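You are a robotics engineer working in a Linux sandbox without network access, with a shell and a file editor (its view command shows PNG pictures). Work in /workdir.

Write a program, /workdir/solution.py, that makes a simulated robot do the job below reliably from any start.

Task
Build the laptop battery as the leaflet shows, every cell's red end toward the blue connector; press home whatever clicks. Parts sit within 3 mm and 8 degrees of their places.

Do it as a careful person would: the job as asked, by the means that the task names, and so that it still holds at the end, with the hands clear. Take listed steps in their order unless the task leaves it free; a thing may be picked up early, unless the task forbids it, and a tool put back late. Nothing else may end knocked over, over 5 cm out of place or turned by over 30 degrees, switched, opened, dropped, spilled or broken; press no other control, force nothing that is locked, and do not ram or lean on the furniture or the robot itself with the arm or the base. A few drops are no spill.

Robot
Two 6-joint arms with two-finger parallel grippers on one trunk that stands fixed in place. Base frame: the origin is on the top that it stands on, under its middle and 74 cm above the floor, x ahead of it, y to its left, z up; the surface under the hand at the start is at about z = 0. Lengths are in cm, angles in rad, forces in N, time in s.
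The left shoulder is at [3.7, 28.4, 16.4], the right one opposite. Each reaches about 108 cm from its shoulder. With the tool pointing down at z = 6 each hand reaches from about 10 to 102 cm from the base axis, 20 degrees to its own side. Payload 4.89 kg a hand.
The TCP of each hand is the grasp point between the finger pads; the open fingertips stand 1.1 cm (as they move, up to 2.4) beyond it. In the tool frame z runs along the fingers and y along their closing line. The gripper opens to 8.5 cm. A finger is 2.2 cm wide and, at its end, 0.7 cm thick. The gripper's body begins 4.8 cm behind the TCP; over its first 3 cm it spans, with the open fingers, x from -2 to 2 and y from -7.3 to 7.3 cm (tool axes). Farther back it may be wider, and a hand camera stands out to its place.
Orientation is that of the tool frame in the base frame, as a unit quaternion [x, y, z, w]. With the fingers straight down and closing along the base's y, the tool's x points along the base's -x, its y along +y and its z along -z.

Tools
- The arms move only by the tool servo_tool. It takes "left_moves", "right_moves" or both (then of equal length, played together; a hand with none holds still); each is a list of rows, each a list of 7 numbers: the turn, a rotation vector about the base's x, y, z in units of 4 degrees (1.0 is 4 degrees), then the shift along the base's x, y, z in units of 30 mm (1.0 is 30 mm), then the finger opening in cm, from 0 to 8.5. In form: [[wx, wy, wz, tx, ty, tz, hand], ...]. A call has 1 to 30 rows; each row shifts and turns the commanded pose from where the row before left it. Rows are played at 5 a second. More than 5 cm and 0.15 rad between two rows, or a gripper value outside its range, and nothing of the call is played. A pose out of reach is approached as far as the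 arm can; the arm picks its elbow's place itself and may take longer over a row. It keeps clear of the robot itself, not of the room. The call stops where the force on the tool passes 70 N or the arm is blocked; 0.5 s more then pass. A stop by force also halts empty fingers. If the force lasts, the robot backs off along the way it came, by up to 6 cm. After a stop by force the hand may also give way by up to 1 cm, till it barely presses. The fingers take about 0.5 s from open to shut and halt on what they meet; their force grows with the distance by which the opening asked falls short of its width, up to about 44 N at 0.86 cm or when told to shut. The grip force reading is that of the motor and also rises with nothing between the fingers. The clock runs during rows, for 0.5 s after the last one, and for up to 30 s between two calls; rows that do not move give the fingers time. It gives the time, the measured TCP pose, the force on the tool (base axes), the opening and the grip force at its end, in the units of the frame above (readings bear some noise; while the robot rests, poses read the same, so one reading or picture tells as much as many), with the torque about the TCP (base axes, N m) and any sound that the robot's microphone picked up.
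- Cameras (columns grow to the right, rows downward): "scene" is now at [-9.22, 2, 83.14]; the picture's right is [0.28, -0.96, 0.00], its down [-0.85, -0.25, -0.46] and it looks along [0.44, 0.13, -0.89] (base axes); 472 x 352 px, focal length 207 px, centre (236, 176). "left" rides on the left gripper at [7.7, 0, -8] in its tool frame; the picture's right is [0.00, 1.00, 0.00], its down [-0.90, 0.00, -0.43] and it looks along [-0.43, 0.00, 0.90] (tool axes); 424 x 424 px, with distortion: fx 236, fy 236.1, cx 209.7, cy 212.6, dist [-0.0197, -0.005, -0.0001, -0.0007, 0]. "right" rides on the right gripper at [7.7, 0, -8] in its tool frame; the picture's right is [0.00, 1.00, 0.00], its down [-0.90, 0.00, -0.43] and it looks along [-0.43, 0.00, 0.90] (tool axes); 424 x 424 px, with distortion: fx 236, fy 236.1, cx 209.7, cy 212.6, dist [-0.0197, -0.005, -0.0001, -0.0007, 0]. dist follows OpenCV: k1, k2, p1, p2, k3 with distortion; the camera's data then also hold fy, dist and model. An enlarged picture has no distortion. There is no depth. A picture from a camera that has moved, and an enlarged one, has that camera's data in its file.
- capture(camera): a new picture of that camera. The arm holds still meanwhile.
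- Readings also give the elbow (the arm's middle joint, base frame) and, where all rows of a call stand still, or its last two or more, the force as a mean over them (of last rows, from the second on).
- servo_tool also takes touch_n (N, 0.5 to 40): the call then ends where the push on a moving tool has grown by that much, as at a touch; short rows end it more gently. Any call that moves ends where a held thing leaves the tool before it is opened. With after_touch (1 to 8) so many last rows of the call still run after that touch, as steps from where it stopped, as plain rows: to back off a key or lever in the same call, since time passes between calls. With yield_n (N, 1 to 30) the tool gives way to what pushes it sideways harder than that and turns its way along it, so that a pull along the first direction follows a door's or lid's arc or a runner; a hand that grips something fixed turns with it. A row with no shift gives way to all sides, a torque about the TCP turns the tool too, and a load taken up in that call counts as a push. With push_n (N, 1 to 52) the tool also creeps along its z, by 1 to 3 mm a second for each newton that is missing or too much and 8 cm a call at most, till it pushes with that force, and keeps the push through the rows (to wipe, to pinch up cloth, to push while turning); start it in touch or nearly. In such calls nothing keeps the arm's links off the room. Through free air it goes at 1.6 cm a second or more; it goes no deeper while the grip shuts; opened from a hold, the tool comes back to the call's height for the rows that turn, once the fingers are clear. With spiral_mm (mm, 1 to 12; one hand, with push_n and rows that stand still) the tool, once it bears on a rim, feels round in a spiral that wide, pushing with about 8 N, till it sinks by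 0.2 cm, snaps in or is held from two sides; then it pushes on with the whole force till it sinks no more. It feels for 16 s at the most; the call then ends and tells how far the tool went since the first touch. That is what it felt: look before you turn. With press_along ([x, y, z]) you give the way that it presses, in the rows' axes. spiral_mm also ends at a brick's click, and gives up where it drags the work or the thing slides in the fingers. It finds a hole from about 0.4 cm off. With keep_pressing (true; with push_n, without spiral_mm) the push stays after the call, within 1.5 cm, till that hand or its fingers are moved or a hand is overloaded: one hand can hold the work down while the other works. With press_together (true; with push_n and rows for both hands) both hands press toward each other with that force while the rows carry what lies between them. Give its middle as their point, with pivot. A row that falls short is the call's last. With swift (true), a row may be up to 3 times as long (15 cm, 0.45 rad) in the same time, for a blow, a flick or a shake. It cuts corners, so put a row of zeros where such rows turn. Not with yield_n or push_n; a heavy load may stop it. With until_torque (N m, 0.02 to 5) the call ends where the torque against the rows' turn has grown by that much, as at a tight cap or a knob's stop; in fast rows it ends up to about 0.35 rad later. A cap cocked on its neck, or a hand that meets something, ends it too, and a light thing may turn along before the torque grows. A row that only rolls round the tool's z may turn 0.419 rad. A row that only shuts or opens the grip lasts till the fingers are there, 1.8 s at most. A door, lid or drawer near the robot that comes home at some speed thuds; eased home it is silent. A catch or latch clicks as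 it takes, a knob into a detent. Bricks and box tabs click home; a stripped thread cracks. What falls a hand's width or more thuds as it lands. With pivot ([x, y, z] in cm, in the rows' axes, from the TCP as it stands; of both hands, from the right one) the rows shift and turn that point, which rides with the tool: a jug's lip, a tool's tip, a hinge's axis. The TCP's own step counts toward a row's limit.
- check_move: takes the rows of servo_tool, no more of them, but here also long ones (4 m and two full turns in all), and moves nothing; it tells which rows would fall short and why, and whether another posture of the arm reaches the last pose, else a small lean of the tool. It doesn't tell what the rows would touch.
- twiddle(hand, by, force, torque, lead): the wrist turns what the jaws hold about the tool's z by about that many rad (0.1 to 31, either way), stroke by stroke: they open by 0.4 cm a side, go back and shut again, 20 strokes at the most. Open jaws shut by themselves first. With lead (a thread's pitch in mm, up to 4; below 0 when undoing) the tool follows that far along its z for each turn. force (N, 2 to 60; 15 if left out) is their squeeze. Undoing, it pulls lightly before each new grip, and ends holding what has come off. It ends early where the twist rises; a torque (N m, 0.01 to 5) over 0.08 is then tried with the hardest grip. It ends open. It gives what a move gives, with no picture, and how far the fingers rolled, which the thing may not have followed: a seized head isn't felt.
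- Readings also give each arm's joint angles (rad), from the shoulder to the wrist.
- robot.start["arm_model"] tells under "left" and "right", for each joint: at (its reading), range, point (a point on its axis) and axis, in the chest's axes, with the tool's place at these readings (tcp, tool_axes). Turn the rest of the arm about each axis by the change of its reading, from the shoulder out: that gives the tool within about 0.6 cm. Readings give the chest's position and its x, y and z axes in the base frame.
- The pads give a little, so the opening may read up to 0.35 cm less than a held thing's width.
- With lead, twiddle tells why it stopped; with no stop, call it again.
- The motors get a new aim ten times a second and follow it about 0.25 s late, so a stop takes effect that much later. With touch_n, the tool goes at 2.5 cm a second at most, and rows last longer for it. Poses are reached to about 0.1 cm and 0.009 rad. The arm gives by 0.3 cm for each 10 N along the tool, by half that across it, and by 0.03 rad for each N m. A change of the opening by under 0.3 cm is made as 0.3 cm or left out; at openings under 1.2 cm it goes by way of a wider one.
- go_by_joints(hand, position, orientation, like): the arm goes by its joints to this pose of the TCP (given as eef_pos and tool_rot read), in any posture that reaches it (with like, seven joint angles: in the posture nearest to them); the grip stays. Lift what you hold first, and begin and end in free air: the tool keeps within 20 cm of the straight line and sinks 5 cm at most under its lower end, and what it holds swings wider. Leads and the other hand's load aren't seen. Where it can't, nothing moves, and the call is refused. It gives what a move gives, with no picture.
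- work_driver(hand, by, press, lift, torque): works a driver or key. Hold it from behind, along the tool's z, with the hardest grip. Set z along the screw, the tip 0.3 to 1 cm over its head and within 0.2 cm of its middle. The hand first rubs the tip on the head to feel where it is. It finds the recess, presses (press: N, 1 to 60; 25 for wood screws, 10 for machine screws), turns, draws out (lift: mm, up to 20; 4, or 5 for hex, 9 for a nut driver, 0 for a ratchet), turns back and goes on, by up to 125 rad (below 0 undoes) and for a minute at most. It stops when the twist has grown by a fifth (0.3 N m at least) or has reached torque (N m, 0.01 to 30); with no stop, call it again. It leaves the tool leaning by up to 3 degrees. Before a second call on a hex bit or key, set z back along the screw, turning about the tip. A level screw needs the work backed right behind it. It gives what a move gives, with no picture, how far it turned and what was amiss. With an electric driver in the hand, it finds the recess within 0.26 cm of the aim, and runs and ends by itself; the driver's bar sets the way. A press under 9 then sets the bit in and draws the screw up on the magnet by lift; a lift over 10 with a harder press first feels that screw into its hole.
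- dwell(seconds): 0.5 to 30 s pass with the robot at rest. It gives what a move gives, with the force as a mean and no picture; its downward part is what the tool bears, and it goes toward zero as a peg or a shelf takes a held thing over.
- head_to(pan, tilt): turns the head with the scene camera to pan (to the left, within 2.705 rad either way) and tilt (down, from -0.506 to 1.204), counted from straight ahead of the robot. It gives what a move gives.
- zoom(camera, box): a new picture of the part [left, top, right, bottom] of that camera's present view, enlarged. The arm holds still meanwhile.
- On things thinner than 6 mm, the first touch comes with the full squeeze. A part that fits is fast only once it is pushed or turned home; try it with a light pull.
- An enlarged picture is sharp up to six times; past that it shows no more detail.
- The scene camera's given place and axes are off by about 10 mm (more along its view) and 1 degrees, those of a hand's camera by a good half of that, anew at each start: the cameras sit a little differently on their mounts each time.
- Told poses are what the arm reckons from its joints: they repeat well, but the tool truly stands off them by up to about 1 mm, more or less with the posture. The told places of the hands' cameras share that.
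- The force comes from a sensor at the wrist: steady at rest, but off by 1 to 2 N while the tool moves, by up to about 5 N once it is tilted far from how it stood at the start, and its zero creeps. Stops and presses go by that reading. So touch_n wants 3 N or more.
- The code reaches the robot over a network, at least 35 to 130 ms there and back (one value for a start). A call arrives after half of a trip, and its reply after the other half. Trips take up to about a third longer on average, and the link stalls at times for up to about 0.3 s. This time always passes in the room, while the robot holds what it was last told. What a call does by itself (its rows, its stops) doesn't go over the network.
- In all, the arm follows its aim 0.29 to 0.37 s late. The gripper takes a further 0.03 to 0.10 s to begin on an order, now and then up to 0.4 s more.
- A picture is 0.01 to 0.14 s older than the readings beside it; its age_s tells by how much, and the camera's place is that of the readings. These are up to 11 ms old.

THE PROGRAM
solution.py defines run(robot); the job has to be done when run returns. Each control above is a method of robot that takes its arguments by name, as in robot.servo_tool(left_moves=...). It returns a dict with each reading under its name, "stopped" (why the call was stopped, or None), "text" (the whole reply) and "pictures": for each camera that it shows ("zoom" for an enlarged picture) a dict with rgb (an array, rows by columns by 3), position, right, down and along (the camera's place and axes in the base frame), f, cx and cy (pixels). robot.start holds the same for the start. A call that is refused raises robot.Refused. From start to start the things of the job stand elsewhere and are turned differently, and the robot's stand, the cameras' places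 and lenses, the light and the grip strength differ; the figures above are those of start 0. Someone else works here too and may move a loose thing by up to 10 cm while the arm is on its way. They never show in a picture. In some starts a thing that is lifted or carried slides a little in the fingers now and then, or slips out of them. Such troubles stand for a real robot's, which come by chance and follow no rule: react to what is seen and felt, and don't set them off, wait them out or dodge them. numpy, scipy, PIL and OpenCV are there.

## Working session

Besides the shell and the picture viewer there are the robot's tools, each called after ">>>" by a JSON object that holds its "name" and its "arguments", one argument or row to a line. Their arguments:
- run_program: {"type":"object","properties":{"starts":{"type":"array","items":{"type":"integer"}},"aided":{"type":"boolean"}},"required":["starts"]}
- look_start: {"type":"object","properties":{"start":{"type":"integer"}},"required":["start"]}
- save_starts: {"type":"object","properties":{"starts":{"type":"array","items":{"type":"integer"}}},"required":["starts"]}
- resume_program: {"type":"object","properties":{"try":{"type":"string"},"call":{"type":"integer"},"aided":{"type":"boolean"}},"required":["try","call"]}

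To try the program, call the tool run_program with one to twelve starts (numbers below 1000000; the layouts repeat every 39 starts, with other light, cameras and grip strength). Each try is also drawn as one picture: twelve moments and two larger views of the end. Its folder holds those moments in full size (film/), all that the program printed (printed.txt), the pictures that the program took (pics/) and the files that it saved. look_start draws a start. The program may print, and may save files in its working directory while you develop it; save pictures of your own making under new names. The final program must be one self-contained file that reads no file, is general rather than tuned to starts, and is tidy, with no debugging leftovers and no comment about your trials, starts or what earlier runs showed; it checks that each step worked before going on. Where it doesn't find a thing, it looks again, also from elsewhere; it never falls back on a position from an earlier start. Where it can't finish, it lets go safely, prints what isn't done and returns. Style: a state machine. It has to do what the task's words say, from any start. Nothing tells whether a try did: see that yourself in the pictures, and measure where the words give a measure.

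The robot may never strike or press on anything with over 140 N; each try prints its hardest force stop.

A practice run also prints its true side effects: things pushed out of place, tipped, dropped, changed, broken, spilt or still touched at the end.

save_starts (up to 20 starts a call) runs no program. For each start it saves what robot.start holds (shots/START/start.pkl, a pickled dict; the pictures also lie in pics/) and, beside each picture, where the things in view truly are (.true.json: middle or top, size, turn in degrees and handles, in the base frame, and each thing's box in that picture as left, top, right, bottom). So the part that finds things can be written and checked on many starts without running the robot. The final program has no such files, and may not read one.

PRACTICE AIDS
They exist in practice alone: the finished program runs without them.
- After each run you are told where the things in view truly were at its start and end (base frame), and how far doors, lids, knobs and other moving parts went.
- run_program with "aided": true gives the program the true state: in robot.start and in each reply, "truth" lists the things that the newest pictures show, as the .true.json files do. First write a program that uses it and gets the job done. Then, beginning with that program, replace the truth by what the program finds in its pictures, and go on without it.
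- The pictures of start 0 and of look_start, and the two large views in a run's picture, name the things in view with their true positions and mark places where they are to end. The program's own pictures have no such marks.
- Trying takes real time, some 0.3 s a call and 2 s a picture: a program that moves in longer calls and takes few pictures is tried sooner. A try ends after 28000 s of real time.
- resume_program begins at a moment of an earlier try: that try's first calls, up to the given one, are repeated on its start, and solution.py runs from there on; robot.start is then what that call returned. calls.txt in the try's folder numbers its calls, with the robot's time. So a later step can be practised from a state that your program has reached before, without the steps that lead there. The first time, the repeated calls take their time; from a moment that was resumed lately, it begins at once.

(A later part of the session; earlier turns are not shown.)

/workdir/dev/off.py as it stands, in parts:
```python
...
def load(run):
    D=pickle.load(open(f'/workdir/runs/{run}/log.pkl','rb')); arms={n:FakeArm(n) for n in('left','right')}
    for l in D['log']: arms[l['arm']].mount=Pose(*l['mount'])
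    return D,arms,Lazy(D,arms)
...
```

```bash
cd /workdir && sed -n 1,330p src/e_parts.py
```

```text
# ---------------------------------------------------------------- the parts
# A part's own axes are the shell's axes once it is in its place.

class Grip:
    """A way to hold a part, and what that is for: to "fit" it, to "move", to "roll" it over or to "pass" it on."""

    def __init__(self, kind, part_pose, purpose, cost, pad_end, approach, closing, landing=None):
        self.kind, self.part_pose, self.purpose, self.cost = kind, part_pose, purpose, cost
        self.width = 2 * kind.extent(closing)
        hand = Pose(pad_end - fingertip(self.width) * approach, np.column_stack([np.cross(closing, approach), closing, approach]))
        self.held = hand.inverse()                                      # the part's pose in the tool's frame
        self.landing = -part_pose.R[2] if landing is None else landing  # its own way that is down when it is put aside
        self.flush = pad_end @ approach > kind.boundary(approach)       # whether the fingertips reach past its underside
        self.grounded = False                                           # and have to be felt down onto what bears it
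        self.opening = self.stops = None

    def tool_at(self, part_pose):
        return part_pose @ self.held.inverse()

    @property
    def tool(self):
        return self.tool_at(self.part_pose)

    @property
    def from_above(self):
        return self.tool.R[2, 2] < -0.62

    @property
    def landing_height(self):
        """How high the part's middle is when it, or else the pad, first touches what it is put aside on."""
        pad = hand_solids(self.held.inverse(), self.width)[0]
        return max(self.kind.extent(self.landing), np.max(pad.corners() @ self.landing))


def lowest_axis(pose):
    """The own axis of a pose, with its sign, that points most nearly down."""
    index = np.argmax(np.abs(pose.R[2]))
    return -np.sign(pose.R[2, index]) * np.eye(3)[index]


def laid_flat(pose):
    """The pose turned the least so that one of its own axes points straight down."""
    down = pose.R @ lowest_axis(pose)
    return pose.turned(turn(np.cross(down, -UP) + 1e-9, angle_between(down, -UP)), pose.p)


def top_up(pose):
    """Of the poses of a part whose top and bottom are alike, the one with its z the higher."""
    return pose if pose.R[2, 2] >= 0 else pose @ spin(X, 180)


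def toward_robot(direction):
    return bearing(-direction if direction[0] > 0 else direction)


class Kind:
    """What all parts of one kind have in common."""

    name, size, tint = "", None, ""
    closing = Y                 # the own axis along which the fingers close to put it in
    depth = 0.6                 # how far the fingertips then reach below its top
    leans, shifts = (0,), (0,)  # how the hand may lean about the closing line for that, and stand off its middle
    slacks = (1.1, 0.6)         # how much wider than the part the fingers open to reach for it
    release = 0.5               # and to let go of it in the shell
    twins = (0, 180)            # turns about its z after which it looks the same
    entry = 1.3                 # height over its seat at which it can first meet something
    caught = 0.28               # if it stops higher than this over its seat, it has missed its place
    gentle = 4                  # the force with which it is felt in
    steps = vec(0.09, 0.09, 2)  # the steps along, across and round in which its place is felt for
    snaps = False               # whether it has to be pressed home
    play = None                 # how far along and across it may be seen off its seat, if that has to be looked at
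    press_points = (0,)         # where along its x the fingertips press or feel its top
    field, leeway = 8.0, 180    # the span of a close picture, and how far a side view may swing
    free = vec(0.6, 0.6, 0.5, 6, 6, 10)

    def __init__(self):
        self.points = skin(np.outer(self.size, (-0.5, 0.5)), 0.8)

    # shape

    def solid(self, pose):
        return Solid(pose, self.size)

    def extent(self, direction):
        """How far the part reaches from its middle in one of its own directions."""
        return np.abs(direction) @ self.size / 2

    def boundary(self, direction):
        """How far it is from its middle to its surface in one of its own directions."""
        return np.min(self.size / 2 / np.maximum(np.abs(direction), 1e-6))

    def turned_by(self, pose, seat):
        return pose.degrees_from(seat)

    # seeing it

    def outlines(self, view, pose):
        """Convex pieces of the model: own points, the tint that sets it off, and whether it has more or less of it."""
        return [(corners(self.size), self.tint, 1)]

    def spot(self, view, bench):
        """Rough poses of the parts of this kind that a picture shows."""
        return []

    def measure(self, pose, views, reach=0.6):
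        return fit(self, pose, views, self.free, reach=reach)

    def sides(self, pose):
        """The ways, as azimuths, from which it is looked at besides from above."""
        return (180,)

    def candidates(self, pose, views, bench):
        """Poses near the given one that may be the part's, each with how well the views bear it out."""
        starts = [pose] + [spotted for spotted in self.spot(views[0], bench) if 0.3 < spotted.cm_from(pose) < 5]
        return [self.measure(start.raised(rise), views, 0.9) for start in starts
                for rise in ((0, 1, -1) if bench.over_shell(start.p, 2) else (0,))]

    def named(self, pose, views):
        """Of the poses that have the same outline, the one that the part is to be known by."""
        return pose

    def recognise(self, part, views, bench):
        """The part's pose, and how well the views bear that out."""
        fits = [bench.lay(self, views, *result) for result in self.candidates(part.pose, views, bench)]
        fits = [(pose, support * (1 if bench.bears(part, pose) else 0.6)) for pose, support in fits
                if not bench.accounted_for(self, pose, but=part)]
        pose, support = max(fits, key=lambda result: result[1] + 0.1 * (laid_flat(result[0]).degrees_from(result[0]) < 1),
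                            default=(part.pose, 0.0))
        return self.named(pose, views), support

    # holding it

    def holds(self, pose, purpose, cost, closing, down, reach, leans=(0,), shifts=(0,)):
        """Grips that close along one own direction and come along another, till the fingertips are reach past the middle."""
        for sign, lean, shift in product((1, -1), leans, shifts):
            pad_end = down * (reach - PAD_HALF * abs(np.sin(np.radians(lean)))) + shift * np.cross(closing, down)
            yield Grip(self, pose, purpose, cost + abs(lean) / 12 + abs(shift), pad_end, turn(closing, lean) @ down, sign * closing)

    def fitting_grips(self, pose, place):
        reach = (place.depth or self.depth) - self.size[2] / 2
        return self.holds(pose, "fit", 0, self.closing, -UP, reach, self.leans, self.shifts)

    def righting_grips(self, pose):
        """Grips for a part that does not lie as it is to go in."""
        return []

    def moving_grips(self, pose):
        for closing in np.eye(3):
            if abs(closing @ pose.R[2]) < 0.6 and 2 * self.extent(closing) < 7.5:
                down = square_to(-pose.R[2], closing)
                half = self.boundary(down)
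                if half < 0.3:
                    yield from self.holds(pose, "move", 10, closing, down, half + 0.1, (0,), (0, 0.6, -0.6, 1.5, -1.5))
                else:
                    yield from self.holds(pose, "move", 10, closing, down, min(1.1 - half, half - 0.12), (0, 15, -15, 30, -30), (0, 0.6, -0.6))

    def grips(self, pose, place):
        return [*self.fitting_grips(pose, place), *self.righting_grips(pose), *self.moving_grips(pose)]


class Slab(Kind):
    """A thin part that goes in on edge; its bottom tapers."""

    TAPER = vec(0.11, 0.11, 0.18)
    passing_shifts = (0,)   # where along it one hand may hold it out to the other

    def ends(self, pose):
        """Frames in the middles of both ends of its upper face, with x outward, y toward its top and z out of the face."""
        thin, long = np.eye(3)[np.argsort(self.size)[[0, 2]]]
        face = thin * np.sign(thin @ pose.R[2])
        return [pose @ Pose((end + face) * self.size / 2, np.column_stack([end, UP, face])) for end in (long, -long)]

    def uprightness(self, end, view):
        """How much better one of its ends fits a view as it is than upside down."""
        half, (cut, _, rise) = self.size[2] / 2, self.TAPER
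        outline = np.array([(-0.5, half), (0, half), (0, rise - half), (-cut, -half), (-0.5, -half)])
        return outline_merit(view, end, outline) - outline_merit(view, end, outline * (1, -1))

    def righting_grips(self, pose):
        """If it lies flat: grips across its top and bottom edges, from which the other hand can take it."""
        down = -pose.R[2]
        if max(abs(down[2]), abs(down[np.argmax(self.size)])) > 0.35:
            return []
        return self.holds(pose, "pass", 3, square_to(UP, down), down, self.boundary(down) + 0.1, (0,), self.passing_shifts)


class Plate(Slab):
    name, size, tint = "contact plate", vec(0.12, 4.6, 1.8), "bright"
    leans, slacks, entry, caught, press_points, leeway = (0, 12, -12), (1.0, 0.6), 1.2, 0.55, (), 60
    play, passing_shifts, DOMES = (0.55, 0.3), (0, 0.4, -0.4), 1.1

    def solid(self, pose):
        return Solid(pose, (0.25, 4.6, 1.8))

    def extent(self, direction):
        return max(super().extent(direction), 0.125)

    def domes(self, side):
        return [np.vstack([ring((side * x, y, 0), r, Y, UP, 16) for x, r in ((0.06, 0.44), (0.125, 0.22))])
                for y in (-self.DOMES, self.DOMES)]

    def outlines(self, view, pose):
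        facing = unit(pose.local(view.camera.p))
        pieces = []
        if pose.R[2, 2] > 0.7 and facing[2] > 0.3:
            pieces.append((corners(self.size * (1, 1, 0), (0, 0, 0.9)), "bright", 1))
        if abs(facing[0]) > 0.22:
            pieces += [(dome, "gold", 1) for dome in self.domes(np.sign(facing[0]))] + [(corners(self.size), "bright", 0)]
        return pieces

    def dome_pairs(self, view, z, slack):
        domes = [middle for middle, area, _ in view.blobs(view.tint("gold") > 0.3, z) if 0.05 < area < 1.0]
        return [(a, b) for i, a in enumerate(domes) for b in domes[:i] if abs(np.linalg.norm(a - b) - 2 * self.DOMES) < slack]

    def spot(self, view, bench):
        for a, b in self.dome_pairs(view, bench.top + 0.8, 0.33):
            yield Pose((a + b) / 2, axes(square_to(view.camera.p - a, unit(a - b)), UP))
        for _, _, outline in view.blobs(view.tint("pale") > 1.8, bench.top + 1.8):
            middle, length, width, heading = rectangle(outline)
            if abs(length - self.size[1]) < 0.5 and width < 0.45 and bench.over_shell(middle):
                yield flat_pose(middle - 0.9 * UP, heading - 90)

    def sides(self, pose):
        front = bearing(pose.R[:, 0] * np.sign(pose.R[2, 0] + 0.3) + 1e-3 * pose.R[:, 2])
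        return front - 35, front + 35

    def candidates(self, pose, views, bench):
        if bench.over_shell(pose.p):
            standing, support = fit(STANDING_PLATE, flat_pose(pose.p, bearing(pose.R[:, 1]) - 90), views, vec(0.6, 0.6, 0.6, 8, 0.1, 10), pose.R)
            yield standing, support - 0.25
        else:
            yield self.measure(pose, views, 0.4)
        domes = self.locate_domes(pose, views)
        if domes is None:
            return
        along = unit(domes[1] - domes[0])
        for tip in range(-75, 91, 15):
            start = Pose(domes.mean(axis=0), axes(np.cross(along, UP), square_to(UP, along)) @ turn(Y, tip))
            start = start.shifted(-0.09 * np.sign(start.local(views[-1].camera.p)[0]) * start.R[:, 0])
            if start.p[2] - self.extent(start.R[2]) > bench.ground(start.p) - 0.35:
                yield fit(self, start, views, vec(0.1, 0.1, 0.1, 2, 8, 2), start.R, 0.2)

    def locate_domes(self, pose, views):
        """Where the pair of domes nearest to pose is, by the views that agree best about it; or None."""
        sightings = [[(view, np.array(pair)) for pair in self.dome_pairs(view, pose.p[2], 0.6)] for view in views]
        found = []
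        for these, those in combinations(sightings, 2):
            for (view_a, a), (view_b, b) in product(these, those):
                b = b if (a[1] - a[0]) @ (b[1] - b[0]) > 0 else b[::-1]
                domes, gaps = triangulate(view_a, view_a.project(a), view_b, view_b.project(b))
                off, misfit = np.linalg.norm(domes.mean(axis=0) - pose.p), abs(np.linalg.norm(domes[1] - domes[0]) - 2 * self.DOMES)
                if gaps.max() < 0.3 and misfit < 0.3 and off < 4:
                    found.append((off + 3 * (gaps.max() + misfit), domes))
        return min(found, key=lambda result: result[0], default=(0, None))[1]

    def named(self, pose, views):
        pose = top_up(pose)
        return pose if pose.local(views[-1].camera.p)[0] > 0 else pose @ spin(UP, 180)


class StandingPlate(Plate):
    """A plate as it shows in the shell, which its faces mirror: its top and, end-on, what of its end is over the rim."""

    def outlines(self, view, pose):
        facing = unit(pose.local(view.camera.p))[1]
        top = corners(self.size * (1, 1, 0), (0, 0, 0.9))
        end = corners((self.size[0], 0, 1.0), (0, np.sign(facing) * self.size[1] / 2, 0.4))
        return [(piece, "bright", 1) for piece in ((top, end) if abs(facing) > 0.55 else (top,))]

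    def measure(self, pose, views, reach=0.2):
        starts = [pose @ Pose((shift, 0, 0), turn(Y, lean)) for shift in (0, 0.18, -0.18) for lean in (0, 9, -9)]
        return max((fit(self, start, views, vec(0.2, 0.05, 0.05, 0.5, 10, 3), pose.R, reach) for start in starts),
                   key=lambda result: result[1])


class Cell(Kind):
    name, size, tint = "cell", vec(6.5, 1.8, 1.8), "cell"
    depth, leans, shifts, twins, entry, caught, field = 1.2, (0, 10, -10), (0, 0.4, -0.4), (0,), 2.1, 1.3, 10.0
    free = vec(0.8, 0.8, 0.6, 8, 8, 12)
    ROLLS = (0, 15, -15, 28, -28)

    def solid(self, pose):
        return Solid(pose, self.size, cylinder=True)

    def extent(self, direction):
        return 3.25 * abs(direction[0]) + 0.9 * np.hypot(*direction[1:])

    def turned_by(self, pose, seat):
        return angle_between(pose.R[:, 0], seat.R[:, 0])

    def outlines(self, view, pose):
        def tube(*xs):
            return np.vstack([ring((x, 0, 0), 0.89, Y, UP) for x in xs])
        return [(tube(-3.25, 3.16), "cell", 1), (tube(2.2, 3.16), "red", 1)]

    def measure(self, pose, views, reach=0.6):
        pose, support = super().measure(pose, views, reach)
        return Pose(pose.p, axes(pose.R[:, 0], square_to(UP, pose.R[:, 0]))), support

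    def spot(self, view, bench):
        body = np.array([(-x, y, 0) for x in np.linspace(1, 5.6, 10) for y in (-0.6, 0, 0.6)])
        for band, area, _ in view.blobs(view.tint("red") > 0.5, bench.top + 0.9):
            if 0.7 < area < 7:
                band = bench.settle(view, band, 0.9)
                green = np.array([view.sample(view.tint("green"), view.project(flat_pose(band, yaw)(body))).mean()
                                  for yaw in range(0, 360, 4)])
                peaks = [i for i in np.flatnonzero(green > 0.6) if np.argmax(np.roll(green, 5 - i)[:11]) == 5]
                fits = [self.measure(flat_pose(band, 4 * i) @ Pose((-2.7, 0, 0)), [view], 0.9) for i in peaks]
                pose, support = max(fits, key=lambda result: result[1], default=(None, 0.0))
                if support > 0.35:
                    yield pose

    def fitting_grips(self, pose, place):
        for roll in self.ROLLS:
            yield from self.holds(pose @ spin(X, roll), "fit", abs(roll) / 12, Y, -UP, self.depth - 0.9, self.leans, self.shifts)

    def moving_grips(self, pose):
        for roll in self.ROLLS:
            yield from self.holds(pose @ spin(X, roll), "move", 10 + abs(roll) / 12, Y, -UP, 0.45,
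                                  (0, 20, -20, 32, -32, 42, -42), (0, 1.4, -1.4))
        yield from self.holds(pose, "move", 16, X, -UP, 0.4, (0, 20, -20))
        yield from self.holds(pose, "move", 18, Y, -UP, 0.08, (0,), (0, 1.4, -1.4))


class Box(Kind):
    """A part that is a plain box of one colour, and may lie on any of its faces."""

    free = vec(0.5, 0.5, 0.6, 15, 15, 15)
```

```bash
cd /workdir && sed -n 88,100p runs/029_start42/calls.txt | cut -c1-400; ls runs/029_start42; for s in 39 40 41 42 43 46 48 49 51 54 56 57; do echo $s $(grep "mount" runs/029_start$s/trace.txt | cut -c1-200); done
```

```text
88 85.5 s zoom
89 87.0 s check_move
90 92.0 s servo_tool
91 93.1 s servo_tool
92 94.2 s servo_tool
93 94.3 s zoom
94 95.7 s servo_tool
95 98.2 s servo_tool
96 99.7 s servo_tool
97 100.8 s servo_tool
98 101.9 s servo_tool
99 104.2 s servo_tool
100 104.4 s check_move
calls.txt
film
film.png
log.pkl
pics
printed.txt
solution.py
trace.txt
39 mount left [6, 6, 6, 6, 6, 6, 6] rms 0.006 [29.73 5.53 1.05] y-89.98 mount right [6, 6, 6, 6, 6, 6, 6] rms 0.008 [29.82 5.57 0.99] y-90.01
40 mount left [6, 6, 6, 6, 6, 6, 6] rms 0.013 [29.7 5.58 1.08] y-89.97 mount right [6, 6, 6, 6, 6, 6, 6] rms 0.011 [29.77 5.39 0.98] y-89.95
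41 mount left [6, 6, 6, 6, 6, 6, 6] rms 0.010 [29.83 5.54 1.02] y-90.00 mount right [6, 6, 6, 6, 6, 6, 6] rms 0.012 [29.91 5.47 0.96] y-89.93
42 mount left [6, 6, 6, 6, 6, 6, 6] rms 0.006 [34.77 10.57 1.06] y-90.01 mount right [6, 6, 6, 6, 6, 6, 6] rms 0.029 [34.82 10.5 1.17] y-89.98
43 mount left [6, 6, 6, 6, 6, 6, 6] rms 0.010 [34.8 10.53 1.06] y-89.99 mount right [6, 6, 6, 6, 6, 6, 6] rms 0.007 [34.75 10.45 1.02] y-90.05
46 mount left [6, 6, 6, 6, 6, 6, 6] rms 0.010 [34.86 5.5 1.04] y-89.94 mount right [6, 6, 6, 6, 6, 6, 6] rms 0.010 [34.74 5.39 0.97] y-89.97
48 mount left [6, 6, 6, 6, 6, 6, 6] rms 0.011 [29.89 5.56 1. ] y-89.88 mount right [6, 6, 6, 6, 6, 6, 6] rms 0.006 [29.77 5.47 0.98] y-90.05
49 mount left [6, 6, 6, 6, 6, 6, 6] rms 0.008 [29.79 10.49 1.09] y-90.12 mount right [6, 6, 6, 6, 6, 6, 6] rms 0.008 [29.78 10.43 0.92] y-89.96
51 mount left [6, 6, 6, 6, 6, 6, 6] rms 0.010 [34.76 10.43 0.98] y-90.13 mount right [6, 6, 6, 6, 6, 6, 6] rms 0.009 [34.75 10.53 0.97] y-90.00
54 mount left [6, 6, 6, 6, 6, 6, 6] rms 0.010 [34.72 15.49 1.06] y-89.98 mount right [6, 6, 6, 6, 6, 6, 6] rms 0.012 [34.71 15.57 0.95] y-90.07
56 mount left [6, 6, 6, 6, 6, 6, 6] rms 0.007 [29.77 5.51 1.06] y-89.99 mount right [6, 6, 6, 6, 6, 6, 6] rms 0.010 [29.82 5.56 0.94] y-89.98
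57 mount left [6, 6, 6, 6, 6, 6, 6] rms 0.009 [34.8 10.57 1.02] y-89.98 mount right [6, 6, 6, 6, 6, 6, 6] rms 0.009 [34.88 10.49 0.93] y-90.02
```

```bash
cd /workdir && cat src/d_shell.py; cat dev/off.py dev/v.py; python3 - <<'E'
import pickle,numpy as np
np.set_printoptions(precision=2,suppress=True,linewidth=200)
for s in (42,43):
    D=pickle.load(open(f'runs/029_start{s}/log.pkl','rb'))
    for i in list(range(3,19))+[26,27,28,31,35]:
        l=D['log'][i]; print(s,i,l['tag'],l['arm'],l['tool'][0],'bias',l['bias'],'off',l['offset'],'mount',l['mount'][0],'age',l['pic'].get('age_s'))
    del D
E
```

```text
# ---------------------------------------------------------------- the lower shell
# Its frame: the origin is under its middle, on the board; x runs toward the connector, y toward the
# protection board's channel, z up.

SHELL_SIZE = vec(24.18, 5.6, 1.0)
FLOOR = WALL = 0.2
MIDDLE_RIB = -0.25
ROWS = (0.85, -1.35)
SLOTS = (-11.175, -4.315, 2.545, 9.405)
BAYS = (-7.745, -0.885, 5.975)
PEGS = (-5.775, 1.085, 7.945)
CROSSES = np.array([(bay + 2.64, row, FLOOR) for bay in BAYS for row in ROWS])
ROUND_ENDS = np.array([(end * u, row, 0.5) for end in (-1, 1) for u in (9.5, 10.5, 11.5, 13.3, 14.1, 15) for row in ROWS])
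BOARD_SIZE, BOARD_MIDDLE = vec(68, 27, 1.0), vec(0, 0.5, -0.5)


def find_crosses(view, z, guess=None):
    """The shell's rough pose from the red plus signs on its floor and its dark ends, and the pixel of each whole sign."""
    marks = np.array([middle for middle, area, _ in view.blobs(view.tint("red") > 0.3, z) if 0.06 < area < 0.7])
    lightness = np.minimum(view.value / np.percentile(view.value, 85), 1) - 0.5
    best, spots, most = None, None, 3.5
    for a, b, cross in product(marks, marks, CROSSES[:4]):
        scale = np.linalg.norm(b - a) / (BAYS[1] - BAYS[0])
        if abs(scale - 1) > 0.2:
            continue
        rotation = turn(UP, bearing(b - a))
        pattern = a + scale * (CROSSES - cross) @ rotation.T
        pose = Pose(pattern.mean(axis=0) - rotation @ CROSSES.mean(axis=0), rotation)
        hits = np.sum(np.linalg.norm(pattern[:, None] - marks, axis=2).min(axis=1) < 0.4)
        ends = view.project(a + scale * (ROUND_ENDS - cross) @ rotation.T)
        beyond = np.sign(np.abs(ROUND_ENDS[:, 0]) - SHELL_SIZE[0] / 2)
        merit = hits + np.mean(view.sample(lightness, ends) * view.inside(ends) * beyond)
        likely = hits > 4 if guess is None else pose.cm_from(guess) < 3.3 and pose.degrees_from(guess) < 15
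        if likely and merit > most:
            best, spots, most = pose, pattern, merit
    if best is None:
        return None, {}
    redness = np.maximum(view.rgb[..., 0] - view.rgb[..., 1] - 0.04, 0)
    rows, columns = np.indices(redness.shape)
    found = {}
    for index, cross in enumerate(spots):
        mark = marks[np.argmin(np.linalg.norm(marks - cross, axis=1))]
        pixel, radius = view.project(mark), 0.6 * view.scale(mark)
        if np.linalg.norm(mark - cross) < 0.4 and view.inside(pixel, radius):
            weights = redness * (np.hypot(columns - pixel[0], rows - pixel[1]) < radius)
            weights = np.minimum(weights, 0.6 * weights.max())
            pixel = vec((weights * columns).sum(), (weights * rows).sum()) / weights.sum()
            arms = view.at_height(pixel, mark[2]) + 0.26 * np.array([best.R[:, 0], -best.R[:, 0], best.R[:, 1], -best.R[:, 1]])
            if view.sample(weights, view.project(arms)).min() > 0.6 * weights.max():
                found[index] = pixel
    return best, found


def solve_mount(arm, sightings, shell):
    """Finds how the camera really sits on the hand, and the shell's pose, from the crosses in several views."""
    def unpack(q):
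        return (Pose(q[:3], Rotation.from_rotvec(q[3:6]).as_matrix()),
                Pose(shell.p + q[6:9], turn(UP, q[9]) @ shell.R))

    def misses(q):
        arm.mount, pose = unpack(q)
        seen = [(view.project(pose(CROSSES[i])) - pixel) / view.scale(pose(CROSSES[i]))
                for view, crosses in sightings for i, pixel in crosses.items()]
        return np.concatenate([np.ravel(seen), 0.02 * q[:3], 1.2 * q[3:6]])

    result = least_squares(misses, np.zeros(10), loss="soft_l1", f_scale=0.03, x_scale="jac")
    error = np.sqrt(np.mean(misses(result.x)[:-6] ** 2))
    return unpack(result.x)[1], error


RIM_SHIFTS = np.arange(-70, 71) / 100


def rim_merits(view, shell, ends, outward):
    """How well a stretch of the shell's rim shows at each of RIM_SHIFTS along outward: as two steps up, and then no more."""
    margin = round(100 * WALL)
    across = np.arange(-70 - margin, 71 + margin) / 100
    pixels = view.project(shell(np.linspace(*ends, 40)[:, None] + across[:, None] * outward))
    shown = np.all(view.inside(pixels) & (view.sample(view.blind, pixels) < 0.5) | (np.abs(across) > 0.3), axis=1)
    if shown.sum() < 10:
        return np.zeros(len(RIM_SHIFTS))
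    shades = np.log(view.sample(view.grey, pixels[shown]) + 0.02)
    steps = np.clip(gaussian_filter1d(np.median(shades, axis=0), 2, order=1) * 100, -4, 4)
    inner, outer, beyond = steps[:-2 * margin], steps[margin:-margin], steps[2 * margin:]
    return np.maximum(0, np.sqrt(np.maximum(inner, 0) * np.maximum(outer, 0)) - np.abs(beyond))


def measure_shell(views, shell):
    """The shell's pose from its rim in a view from above each of its ends; None if too little of the rim shows."""
    length, width, top = SHELL_SIZE * (0.5, 0.5, 1)
    views = sorted(views, key=lambda view: shell.local(view.camera.p)[0])
    for _ in range(2):
        pairs = [[rim_merits(view, shell, [(end * length, v, top) for v in (-1, 1)], end * X) for end, view in zip((-1, 1), views)]]
        pairs += [[rim_merits(view, shell, [(end * u, side * width, top) for u in (6.5, 10)], side * Y) for side in (-1, 1)]
                  for end, view in zip((-1, 1), views)]
        merits = [gaussian_filter1d(low[::-1] + high, 3) * (1 - RIM_SHIFTS ** 2) for low, high in pairs]
        if min(merit.max() for merit in merits) < 0.3:
            return None
        along, left, right = (RIM_SHIFTS[np.argmax(merit)] for merit in merits)
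        shell = shell @ flat_pose((along, (left + right) / 2, 0), np.degrees((right - left) / 16.5))
    return shell


LEAFLET_SIZE, LEAFLET_LEAN = vec(42, 31, 0.6), 60


def leaflet_pose(foot, yaw, lean=LEAFLET_LEAN):
    """The leaflet's frame: the origin in the middle of its lower edge, x along that edge, y up the sheet."""
    return Pose(foot, turn(UP, yaw) @ turn(X, lean))


def find_leaflet(view_a, view_b, guess):
    """The leaflet's pose, from the print on it as seen from two places; None if too little of it shows."""
    per_cm = 6
    xs, ys = np.meshgrid(np.arange(-34, 34, 1 / per_cm), np.arange(-3, 30, 1 / per_cm))
    sheet = guess(np.dstack([xs, ys, 0 * xs]))
    images, usable = [], np.ones(xs.shape, bool)
    for view in (view_a, view_b):
        pixels = view.project(sheet)
        usable &= view.inside(pixels, 6) & (view.sample(cv2.dilate(view.blind, np.ones((15, 15))), pixels) < 0.5)
        grey = view.sample(view.grey, pixels)
        images.append(np.clip(128 + 200 * (grey / (cv2.GaussianBlur(grey, (0, 0), 12) + 0.02) - 1), 0, 255).astype(np.uint8))
    first = cv2.goodFeaturesToTrack(images[0], 500, 0.003, 3, mask=usable.astype(np.uint8))
    if first is None:
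        return None
    second = cv2.calcOpticalFlowPyrLK(images[0], images[1], first, None, winSize=(15, 15), maxLevel=2)[0]
    pixels = [view.project(guess(np.column_stack([spots[:, 0] / per_cm + (-34, -3), np.zeros(len(spots))])))
              for view, spots in ((view_a, first), (view_b, second))]
    points, gaps = triangulate(view_a, pixels[0], view_b, pixels[1])
    points = points[(gaps < 0.2) & (points[:, 2] > guess.p[2] + 1.5) & (np.abs(guess.local(points)[:, 2]) < 8)]
    if len(points) < 30:
        return None
    local = guess.local(points)
    terms = np.column_stack([np.ones(len(local)), local[:, 0], local[:, 1]])
    plane = vec(np.median(local[:, 2]), 0, 0)
    for softness in (1.0, 0.3, 0.1):
        plane = least_squares(lambda q: terms @ q - local[:, 2], plane, loss="cauchy", f_scale=softness).x
    on = points[np.abs(terms @ plane - local[:, 2]) < 0.3]
    if len(on) < 30:
        return None
    normal = guess.R @ unit(vec(-plane[1], -plane[2], 1))
    rotation = axes(np.cross(UP, normal), normal)
    middle = on.mean(axis=0)
    leaflet = Pose(middle + rotation[:, 1] * (guess.p[2] - middle[2]) / rotation[2, 1], rotation)
    xs, ys = np.meshgrid(np.arange(-32, 32, 0.2), np.arange(5, 7, 0.2))
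    row = np.maximum(*(view.sample(view.grey, view.project(leaflet(np.dstack([xs, ys, 0 * xs])))) for view in (view_a, view_b)))
    drawn = np.mean(row < 0.7 * np.percentile(row, 80), axis=0)
    cover = [drawn[np.abs(xs[0] - x) < 19.8].sum() - drawn[np.abs(np.abs(xs[0] - x) - 21.3) < 1.5].sum() for x in xs[0]]
    return leaflet.shifted(rotation[:, 0] * xs[0][np.array(cover) > max(cover) - 0.5].mean())
"""offline helpers: load logs as Views"""
import sys,pickle,glob
sys.path.insert(0,'/workdir/dev')
from sheet import sheet
for f in sorted(glob.glob('/workdir/src/*.py')): exec(compile(open(f).read(),f,'exec'))
np.set_printoptions(precision=2,suppress=True,linewidth=220)
class FakeArm:
    def __init__(s,name): s.name=name; s.mount=Pose((0,0,0)); s.white=None; s.offset=np.zeros(3)
class Lazy:
    def __init__(s,D,arms): s.D,s.arms,s.c=D,arms,{}
    def __len__(s): return len(s.D['log'])
    def __getitem__(s,i):
        if isinstance(i,slice): return [s[j] for j in range(*i.indices(len(s)))]
        if i not in s.c:
            if len(s.c)>60: s.c.pop(next(iter(s.c)))
            l=s.D['log'][i]; a=s.arms[l['arm']]; a.pose=Pose(*l['tool']); a.width=l['width']; a.white=l['white']; a.offset=l.get('offset',np.zeros(3))
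            v=View(l['pic'],a); v.tool=a.pose; v.tag=l['tag']; v.truth=l['truth']; v.target=l['target']; v.raw=l['pic']['rgb']; v.index=i; s.c[i]=v
        return s.c[i]
    def tagged(s,tag,arm=None): return [i for i,l in enumerate(s.D['log']) if l['tag']==tag and arm in(None,l['arm'])]
def load(run):
    D=pickle.load(open(f'/workdir/runs/{run}/log.pkl','rb')); arms={n:FakeArm(n) for n in('left','right')}
    for l in D['log']: arms[l['arm']].mount=Pose(*l['mount'])
    return D,arms,Lazy(D,arms)
def draw(v,kind=None,pose=None,img=None,col=(0,255,255)):
    if img is None: img=np.ascontiguousarray(v.raw[:,:,::-1])
    if kind is not None:
        for pts,t,s in kind.outlines(v,pose):
            h=cv2.convexHull((v.project(pose(pts))*16).astype(np.int32)); cv2.polylines(img,[h],True,col,1,cv2.LINE_AA,4)
    return img
def show(ims,cols=4,scale=0.8,names=None,gamma=1): sheet([i[::-1,::-1] for i in ims],cols,scale,names=names,gamma=gamma)
exec(open('/workdir/dev/off.py').read())
ims=[];names=[];cache={}
args=sys.argv[1:]; scale=float(args.pop(0)); cols=int(args.pop(0))
for spec in args:
    run,idx=spec.split(':')
    if run not in cache: cache[run]=load(run)
    D,arms,V=cache[run]
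    for i in idx.split(','):
        if i[0]=='#':
            f=D['fits'][int(i[1:])]; K={k.name:k for k in LOOSE_KINDS}[f['kind']]
            for j in f['views']: ims.append(draw(V[j],K,Pose(*f['pose']))); names.append('%s v%d'%(i,j))
        else: ims.append(draw(V[int(i)])); names.append(i); v=V[int(i)]; print(i,v.tag,v.tool.p,v.tool.R[:,2],v.target)
show(ims,cols=cols,scale=scale,names=names,gamma=0.7)
42 3 calibrate left [34.81  6.12 15.43] bias [0.   0.07 0.05] off [0. 0. 0.] mount [0. 0. 0.] age 0.094
42 4 calibrate left [34.71 17.57  9.95] bias [-0.01  0.04  0.03] off [0. 0. 0.] mount [0. 0. 0.] age 0.097
42 5 calibrate left [39.65 18.45 14.19] bias [-0.    0.05  0.02] off [0. 0. 0.] mount [0. 0. 0.] age 0.103
42 6 calibrate left [39.79 10.45 24.06] bias [-0.01  0.05  0.02] off [0. 0. 0.] mount [0. 0. 0.] age 0.092
42 7 calibrate left [39.85  2.48 14.25] bias [0.01 0.03 0.07] off [0. 0. 0.] mount [0. 0. 0.] age 0.099
42 8 calibrate left [34.88  3.24  9.92] bias [-0.04  0.04  0.05] off [0. 0. 0.] mount [0. 0. 0.] age 0.115
42 9 calibrate left [34.74 14.73 15.3 ] bias [0.   0.04 0.05] off [0. 0. 0.] mount [0. 0. 0.] age 0.101
42 10 calibrate right [34.5   5.46 15.49] bias [ 0.1  -0.   -0.05] off [0. 0. 0.] mount [0. 0. 0.] age 0.109
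42 11 calibrate right [34.55 16.95  9.93] bias [ 0.15 -0.02 -0.04] off [0. 0. 0.] mount [0. 0. 0.] age 0.089
42 12 calibrate right [39.45 17.84 14.27] bias [ 0.12  0.   -0.07] off [0. 0. 0.] mount [0. 0. 0.] age 0.098
42 13 calibrate right [39.58  9.78 24.1 ] bias [ 0.11 -0.04 -0.05] off [0. 0. 0.] mount [0. 0. 0.] age 0.09
42 14 calibrate right [39.54  1.83 14.27] bias [ 0.12  0.   -0.07] off [0. 0. 0.] mount [0. 0. 0.] age 0.091
42 15 calibrate right [34.53  2.62  9.92] bias [ 0.08  0.01 -0.04] off [0. 0. 0.] mount [0. 0. 0.] age 0.108
42 16 calibrate right [34.54 14.11 15.48] bias [ 0.12  0.01 -0.04] off [0. 0. 0.] mount [0. 0. 0.] age 0.088
42 17 calibrate right [34.49 14.17 15.38] bias [ 0.07  0.07 -0.14] off [-0.05  0.07 -0.11] mount [-0.61  0.3  -0.22] age 0.112
42 18 take_stock right [35.74 18.46 28.07] bias [ 0.07  0.05 -0.16] off [-0.05  0.07 -0.11] mount [-0.61  0.3  -0.22] age 0.111
42 26 examine right [41.08  0.47 12.74] bias [ 0.06  0.06 -0.15] off [-0.05  0.07 -0.11] mount [-0.61  0.3  -0.22] age 0.109
42 27 examine right [41.12 20.51 12.67] bias [ 0.06  0.07 -0.18] off [-0.05  0.07 -0.11] mount [-0.61  0.3  -0.22] age 0.096
42 28 examine right [34.   -6.99 12.8 ] bias [ 0.06  0.04 -0.15] off [-0.05  0.07 -0.11] mount [-0.61  0.3  -0.22] age 0.101
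42 31 pick right [28.3  -6.8   8.12] bias [ 0.06  0.08 -0.19] off [-0.05  0.07 -0.11] mount [-0.61  0.3  -0.22] age 0.091
42 35 pick right [ 28.35 -10.62   8.02] bias [ 0.04  0.09 -0.16] off [-0.05  0.07 -0.11] mount [-0.61  0.3  -0.22] age 0.105
43 3 calibrate left [35.14  6.14 15.45] bias [0.06 0.02 0.03] off [0. 0. 0.] mount [0. 0. 0.] age 0.052
43 4 calibrate left [35.09 17.55  9.91] bias [0.01 0.   0.04] off [0. 0. 0.] mount [0. 0. 0.] age 0.038
43 5 calibrate left [40.22 18.4  14.21] bias [ 0.03 -0.02  0.01] off [0. 0. 0.] mount [0. 0. 0.] age 0.03
43 6 calibrate left [40.22 10.44 24.12] bias [0.01 0.02 0.06] off [0. 0. 0.] mount [0. 0. 0.] age 0.051
43 7 calibrate left [40.14  2.37 14.19] bias [0.02 0.01 0.01] off [0. 0. 0.] mount [0. 0. 0.] age 0.045
43 8 calibrate left [35.21  3.27  9.87] bias [0.   0.01 0.04] off [0. 0. 0.] mount [0. 0. 0.] age 0.024
43 9 calibrate left [35.28 14.73 15.43] bias [ 0.05 -0.03  0.02] off [0. 0. 0.] mount [0. 0. 0.] age 0.043
43 10 calibrate right [34.59  5.45 15.48] bias [-0.01 -0.08 -0.01] off [0. 0. 0.] mount [0. 0. 0.] age 0.026
43 11 calibrate right [34.51 16.9   9.9 ] bias [-0.03 -0.1  -0.06] off [0. 0. 0.] mount [0. 0. 0.] age 0.035
43 12 calibrate right [39.52 17.84 14.23] bias [-0.02 -0.06 -0.06] off [0. 0. 0.] mount [0. 0. 0.] age 0.05
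43 13 calibrate right [39.6   9.78 24.02] bias [-0.03 -0.05 -0.06] off [0. 0. 0.] mount [0. 0. 0.] age 0.028
43 14 calibrate right [39.48  1.8  14.18] bias [-0.03 -0.05 -0.06] off [0. 0. 0.] mount [0. 0. 0.] age 0.049
43 15 calibrate right [34.53  2.73  9.9 ] bias [-0.03 -0.08 -0.05] off [0. 0. 0.] mount [0. 0. 0.] age 0.021
43 16 calibrate right [34.54 14.12 15.46] bias [-0.04 -0.08 -0.03] off [0. 0. 0.] mount [0. 0. 0.] age 0.02
43 17 calibrate right [34.6  14.19 15.5 ] bias [ 0.02 -0.01  0.01] off [0.05 0.08 0.04] mount [-0.1  -0.87 -0.52] age 0.051
43 18 take_stock right [35.81 18.48 28.06] bias [ 0.02 -0.01  0.02] off [0.05 0.08 0.04] mount [-0.1  -0.87 -0.52] age 0.035
43 26 examine right [41.01  0.52 12.54] bias [-0.01 -0.   -0.03] off [0.05 0.08 0.04] mount [-0.1  -0.87 -0.52] age 0.03
43 27 examine right [41.13 20.59 12.62] bias [ 0.03 -0.02  0.01] off [0.05 0.08 0.04] mount [-0.1  -0.87 -0.52] age 0.026
43 28 examine right [33.96 -6.98 12.71] bias [ 0.03  0.01 -0.01] off [0.05 0.08 0.04] mount [-0.1  -0.87 -0.52] age 0.03
43 31 pick right [28.24 -7.01  8.13] bias [-0.02  0.   -0.01] off [0.05 0.08 0.04] mount [-0.1  -0.87 -0.52] age 0.035
43 35 check right [40.78 21.76 12.67] bias [ 0.03 -0.01 -0.02] off [0.05 0.08 0.04] mount [-0.1  -0.87 -0.52] age 0.022
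```

```bash
cd /workdir && sed -n 330,600p src/e_parts.py
```

```text
    free = vec(0.5, 0.5, 0.6, 15, 15, 15)
    FACES = (np.eye(3), turn(X, 90), turn(Y, 90))
    TIPS = [np.eye(3)] + [turn(axis, degrees) for axis in (X, Y) for degrees in (22, -22, 45, -45)]
    ROLL = 78

    def patches(self, view, z):
        """The patches of a close picture that may be this part, as View.blobs gives them."""
        least = 0.4 * np.prod(np.sort(self.size)[:2])
        return [blob for blob in view.blobs(view.mask(self.tint, 0.5, cv2.MORPH_CLOSE, 9), z) if blob[1] > least]

    def candidates(self, pose, views, bench):
        yield self.measure(pose, views, 0.6)
        patches = [min(self.patches(view, pose.p[2]), key=lambda patch: np.linalg.norm(patch[0] - pose.p), default=None) for view in views]
        if None in patches:
            return
        shapes = [view.project(patch[2]).astype(np.float32) for view, patch in zip(views, patches)]
        middles = [vec(m["m10"], m["m01"])[None] / max(m["m00"], 1e-6) for m in map(cv2.moments, shapes)]
        middle = np.mean([triangulate(views[i - 1], middles[i - 1], views[i], middles[i])[0][0] for i in range(len(views))], axis=0)
        if not np.linalg.norm(middle - pose.p) < 4:
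            return
        heading, body = rectangle(patches[0][2])[3], bevelled(self.size, 0.06)

        def overlap(guess):
            total = 0
            for view, shape in zip(views, shapes):
                hull = cv2.convexHull(view.project(guess(body)).astype(np.float32))
                both = cv2.intersectConvexConvex(hull, shape)[0]
                total += both / (cv2.contourArea(hull) + cv2.contourArea(shape) - both)
            return total

        guesses = [max((Pose(middle, turn(UP, heading + yaw) @ tip @ face) for yaw in range(0, 360, 10)), key=overlap)
                   for tip in self.TIPS for face in self.FACES]
        for guess in guesses[:3] + sorted(guesses[3:], key=overlap)[-3:]:
            yield self.measure(guess, views, 0.25 + 0.05 * max(self.size))

    def named(self, pose, views):
        return top_up(pose)

    def righting_grips(self, pose):
        down = lowest_axis(pose)
        side = np.eye(3)[np.argmin(self.size[:2])]
        for aim in (side, -side) if down[2] > 0.5 else () if down[2] < -0.5 else (-UP,):
            closing = np.cross(down, aim)
            landing = turn(closing, self.ROLL) @ down
            for rank, lean in enumerate((35, 43, 28)):
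                approach = turn(closing, lean) @ down
                pad = np.cross(approach, closing) * PAD_HALF
                lowest = (self.extent(down) - 0.12 - abs(pad @ down), self.extent(landing) - abs(pad @ landing), 0)
                pad_end = np.linalg.solve(np.array([down, landing, closing]), lowest)
                for sign in (1, -1):
                    yield Grip(self, pose, "roll", 3 + rank, pad_end, approach, sign * closing, landing)


class Block(Box):
    """A small box that goes in with its marked face up."""

    field, slacks, gentle, snaps = 6.0, (0.9, 0.5), 10, True

    def outlines(self, view, pose):
        return [(bevelled(self.size, 0.06), self.tint, 1)]

    def spot(self, view, bench):
        small, middling, large = np.sort(self.size)
        for middle, area, outline in view.blobs(view.mask(self.tint, 0.4), bench.top + small / 2):
            _, length, width, heading = rectangle(outline)
            if 0.2 < area / (middling * large) < 2.6 and width > 0.75 * small and length < 1.7 * np.linalg.norm(self.size):
                yield flat_pose(bench.settle(view, middle, small / 2), heading)

    def sides(self, pose):
        return 140, 220

    def marked(self, view, pixels):
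        """Which of the pixels have the colour of its mark."""
        raise NotImplementedError

    def marking(self, view, pose):
        """The share of its top face that shows the mark; None if that face is not in plain view."""
        face = pose([(x, y, self.size[2] / 2) for x in np.linspace(-0.42, 0.42, 15) * self.size[0]
                     for y in np.linspace(-0.42, 0.42, 25) * self.size[1]])
        pixels = view.project(face)
        if unit(view.camera.p - pose.p) @ pose.R[:, 2] < 0.25 or not view.inside(pixels).all():
            return None
        own = view.sample(view.tint(self.tint), pixels) > 0.5
        marked = self.marked(view, pixels) & ~own
        return marked.mean() if own.mean() > 0.3 and (own | marked).mean() > 0.7 else None

    def orient(self, pose, views):
        """The pose with its z out of the marked face; None if neither end face shows."""
        ends = (pose, pose @ spin(X, 180))
        shares = [max((s for s in (self.marking(view, end) for view in views) if s is not None), default=None) for end in ends]
        if shares[0] is None and shares[1] is None:
            return None
        return ends[int(np.argmax([0.04 if share is None else share for share in shares]))]

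    def named(self, pose, views):
        return self.orient(pose, views) or pose


class Fuse(Block):
    name, size, tint = "thermal fuse", vec(1.2, 0.7, 1.4), "gold"
    depth, shifts, entry = 0.5, (0, 0.3, -0.3), 0.9

    def marked(self, view, pixels):
        return view.sample(view.saturation, pixels) < 0.4


class Connector(Block):
    name, size, tint = "connector", vec(1.2, 2.4, 2.2), "blue"
    depth, shifts, entry = 0.6, (0, 0.3, -0.3), 1.1

    def marked(self, view, pixels):
        return view.sample(view.rgb[..., 0] - 0.9 * view.rgb[..., 2], pixels) > 0


class Circuit(Slab, Box):
    name, size, tint = "protection board", vec(12.0, 0.3, 1.9), "circuit"
    depth, slacks, release, entry, caught, press_points, field, leeway = 0.45, (1.0, 0.6), 0.36, 1.2, 0.55, (-4, 4), 15.0, 60
    steps, play, passing_shifts = vec(0.12, 0.09, 0.7), (0.24, 0.4), (3.2, -3.2, 4.2, -4.2, 5, -5)
    free = vec(0.8, 0.8, 0.4, 10, 10, 6)

    def outlines(self, view, pose):
        points = np.vstack([corners(self.size - self.TAPER * UP, self.TAPER * UP / 2), corners(self.size - 2 * self.TAPER * (1, 1, 0))])
        facing = unit(pose.local(view.camera.p))
        if abs(facing[1]) < 0.2:
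            points[points[:, 2] * facing[2] < 0, 0] *= 0.85
        return [(points, self.tint, 1)]

    def patches(self, view, z):
        for level in (0.25, 0.55, 0.75, 0.9):
            for blob in view.blobs(view.mask(self.tint, level, pixels=2), z):
                _, length, width, _ = rectangle(blob[2])
                if 10.5 < length < 14.5 and width < 2.9:
                    yield blob

    def spot(self, view, bench):
        for _, _, outline in self.patches(view, bench.top + 0.95):
            middle, _, _, heading = rectangle(outline)
            yield flat_pose(bench.settle(view, middle, 0.95), heading)

    def sides(self, pose):
        return (toward_robot(np.cross(pose.R[:, 0], UP)),)

    def moving_grips(self, pose):
        yield from super().moving_grips(pose)
        down = square_to(-pose.R[2], X)
        yield from self.holds(pose, "move", 12, np.cross(X, down), down, self.extent(down) - 0.12, (0,), (0, 2, -2, 4, -4))


class Clamp(Box):
    name, size, tint = "cell clamp", vec(1.6, 3.4, 0.4), "bright"
    closing, depth, release, entry, gentle, snaps, field = X, 0.45, 0.6, 0.7, 8, True, 6.0

    def outlines(self, view, pose):
        facing = unit(pose.local(view.camera.p))[2]
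        hole = [(ring((0, 0, 0.2 * np.sign(facing)), 0.16, X, Y, 12), "bright", -1)] if abs(facing) > 0.4 else []
        return [(corners(self.size), "bright", 1)] + hole

    def measure(self, pose, views, reach=0.6):
        pose, support = super().measure(pose, views, reach)
        inside = pose(skin(np.outer(self.size, (-0.35, 0.35)), 0.3))
        return pose, support * np.mean([view.sample(view.saturation, view.project(inside)) < 0.25 for view in views])

    def patches(self, view, z):
        for level in (1.22, 1.6, 2.2):
            for blob in view.blobs(view.mask("pale", level, pixels=max(2, int(0.22 * view.scale(view.at_height(vec(212, 212), z))))), z):
                _, length, width, _ = rectangle(blob[2])
                if 1.3 < length < 4.6 and 0.3 < width < 2.4 and blob[1] > 0.72 * length * width:
                    yield blob

    def spot(self, view, bench):
        for _, _, outline in self.patches(view, bench.top + 1.1):
            middle, length, width, heading = rectangle(outline)
            if 2.9 < length < 4.2 and 1.2 < width < 2.2:
                yield flat_pose(bench.settle(view, middle, 1.1) - 0.1 * UP, wrap(heading, 180) - 90)

    def righting_grips(self, pose):
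        """If it is upside down: grips by its ends with a corner of the pads, to tip it past its edge so that it falls over."""
        if pose.R[2, 2] > -0.7:
            yield from super().righting_grips(pose)
            return
        for closing, lean in product((Y, -Y), (46, 48)):
            approach = turn(closing, lean) @ UP
            pad_end = 0.1 * UP - 0.3 * np.cross(closing, UP) - PAD_HALF * np.cross(approach, closing)
            yield Grip(self, pose, "roll", 3, pad_end, approach, -closing, turn(closing, 110) @ UP)


class LevelClamp(Clamp):
    """A clamp as it shows on the board, from which its sides can't be told: by its uppermost face."""

    def outlines(self, view, pose):
        down = lowest_axis(pose)
        return [(corners(self.size * (1 - np.abs(down)), -down * self.size / 2), "bright", 1)] + super().outlines(view, pose)[1:]


class Cover(Kind):
    name, size, tint = "upper shell", vec(24.18, 5.6, 1.7), "dark"
    depth, slacks, release, twins, entry, caught, field, leeway = 1.1, (1.4, 0.8), 1.0, (0,), 1.9, 0.32, 29.0, 60
    gentle, snaps, press_points = 8, True, (0, -8, 8)
    steps = vec(0.12, 0.08, 0.35)
    free = vec(0.8, 0.8, 0.6, 6, 6, 5)
    LABEL_SIZE, LABEL_MIDDLE = vec(14.5, 4.03, 0), vec(-1.8, 0, 0.85)

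    def outlines(self, view, pose):
        return [(corners(self.size), "dark", 1), (corners(self.LABEL_SIZE, self.LABEL_MIDDLE), "dark", -1)]

    def measure(self, pose, views, reach=0.6):
        """Starts from that of the two poses with the label in the same place whose long end lies on dark."""
        long_end = [(x, y, 0.85) for x in np.linspace(9.5, 11.7, 6) for y in (-2.2, -1.2, 0, 1.2, 2.2)]
        poses = (pose, pose.turned(turn(pose.R[:, 2], 180), pose(self.LABEL_MIDDLE)))
        shades = [sum(view.sample(view.value, view.project(pose(long_end))).mean() for view in views) for pose in poses]
        return super().measure(poses[int(shades[1] < 0.9 * shades[0])], views, reach)

    def spot(self, view, bench):
        light = (view.value > 0.38 * np.percentile(view.value, 85)) & (view.saturation < 0.35)
        light = cv2.morphologyEx(light.astype(np.uint8), cv2.MORPH_OPEN, np.ones((2, 2))) > 0
        for _, area, outline in view.blobs(light, bench.top + 1.7):
            middle, length, width, heading = rectangle(outline)
            if abs(length - self.LABEL_SIZE[0]) < 1.8 and abs(width - self.LABEL_SIZE[1]) < 0.8 and area > 0.6 * length * width:
                pose, support = self.measure(flat_pose(bench.settle(view, middle, 1.7), heading) @ Pose(-self.LABEL_MIDDLE), [view], 0.9)
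                if support > 0.35:
                    yield pose

    def sides(self, pose):
        return (toward_robot(pose.R[:, 1]),)

    def moving_grips(self, pose):
        for reach in (0.25, -0.2):
            yield from self.holds(pose, "move", 10 - 4 * reach, Y, -UP, reach, (0, 15, -15), (0, 3, -3))


PLATE, CELL, FUSE, CONNECTOR, CIRCUIT, CLAMP, COVER = LOOSE_KINDS = (
    Plate(), Cell(), Fuse(), Connector(), Circuit(), Clamp(), Cover())
STANDING_PLATE, LEVEL_CLAMP = StandingPlate(), LevelClamp()


class Place:
    """One place in the shell that a part is to take."""

    def __init__(self, kind, middle, depth=None, upright=()):
        self.kind, self.seat = kind, Pose(middle)
        self.depth = depth              # of the grip, where the shell leaves less room than usual
        self.upright = list(upright)    # the places of the plates that are to be seen upright before this one is filled
        self.filled, self.tries, self.corrections = False, 0, 0
        self.searched = False           # whether all the bench has been searched for its part
        self.snaps_before = 0           # how many snaps had been heard when it was begun

    def __str__(self):
        return "%s at (%.1f, %.1f) cm from the shell's middle" % (self.kind.name, *self.seat.p[:2])


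def leaflet_steps():
    """The places in the leaflet's order."""
    plates = [Place(PLATE, (slot, MIDDLE_RIB, 1.1), depth=0.38 if slot == SLOTS[0] else None) for slot in SLOTS]
    cells = [Place(CELL, (bay, row, 1.1), upright=plates if (bay, row) == (BAYS[0], ROWS[0]) else ()) for row in ROWS for bay in BAYS]
    return [*plates, *cells,
            Place(FUSE, (10.88, -1.595, 1.4), upright=plates[3:]), Place(CONNECTOR, (10.88, 0.635, 1.5)),
            Place(CIRCUIT, (BAYS[1], 2.365, 1.15), upright=plates[1:3]),
            *(Place(CLAMP, (peg, MIDDLE_RIB, 2.23)) for peg in PEGS),
            Place(COVER, (0, 0, 1.85), upright=plates[::3])]


class Part:
    """A loose part that has been seen."""

    def __init__(self, kind, pose):
        self.kind, self.pose = kind, pose
        self.failures = 0
        self.proven = False     # whether it has been recognised from close by
        self.doubted = None     # its pose when it last seemed to have moved
        self.pressed = False    # whether it has been pressed where it lies now
        self.inverted = False   # whether it is upside down, though it doesn't look it
```

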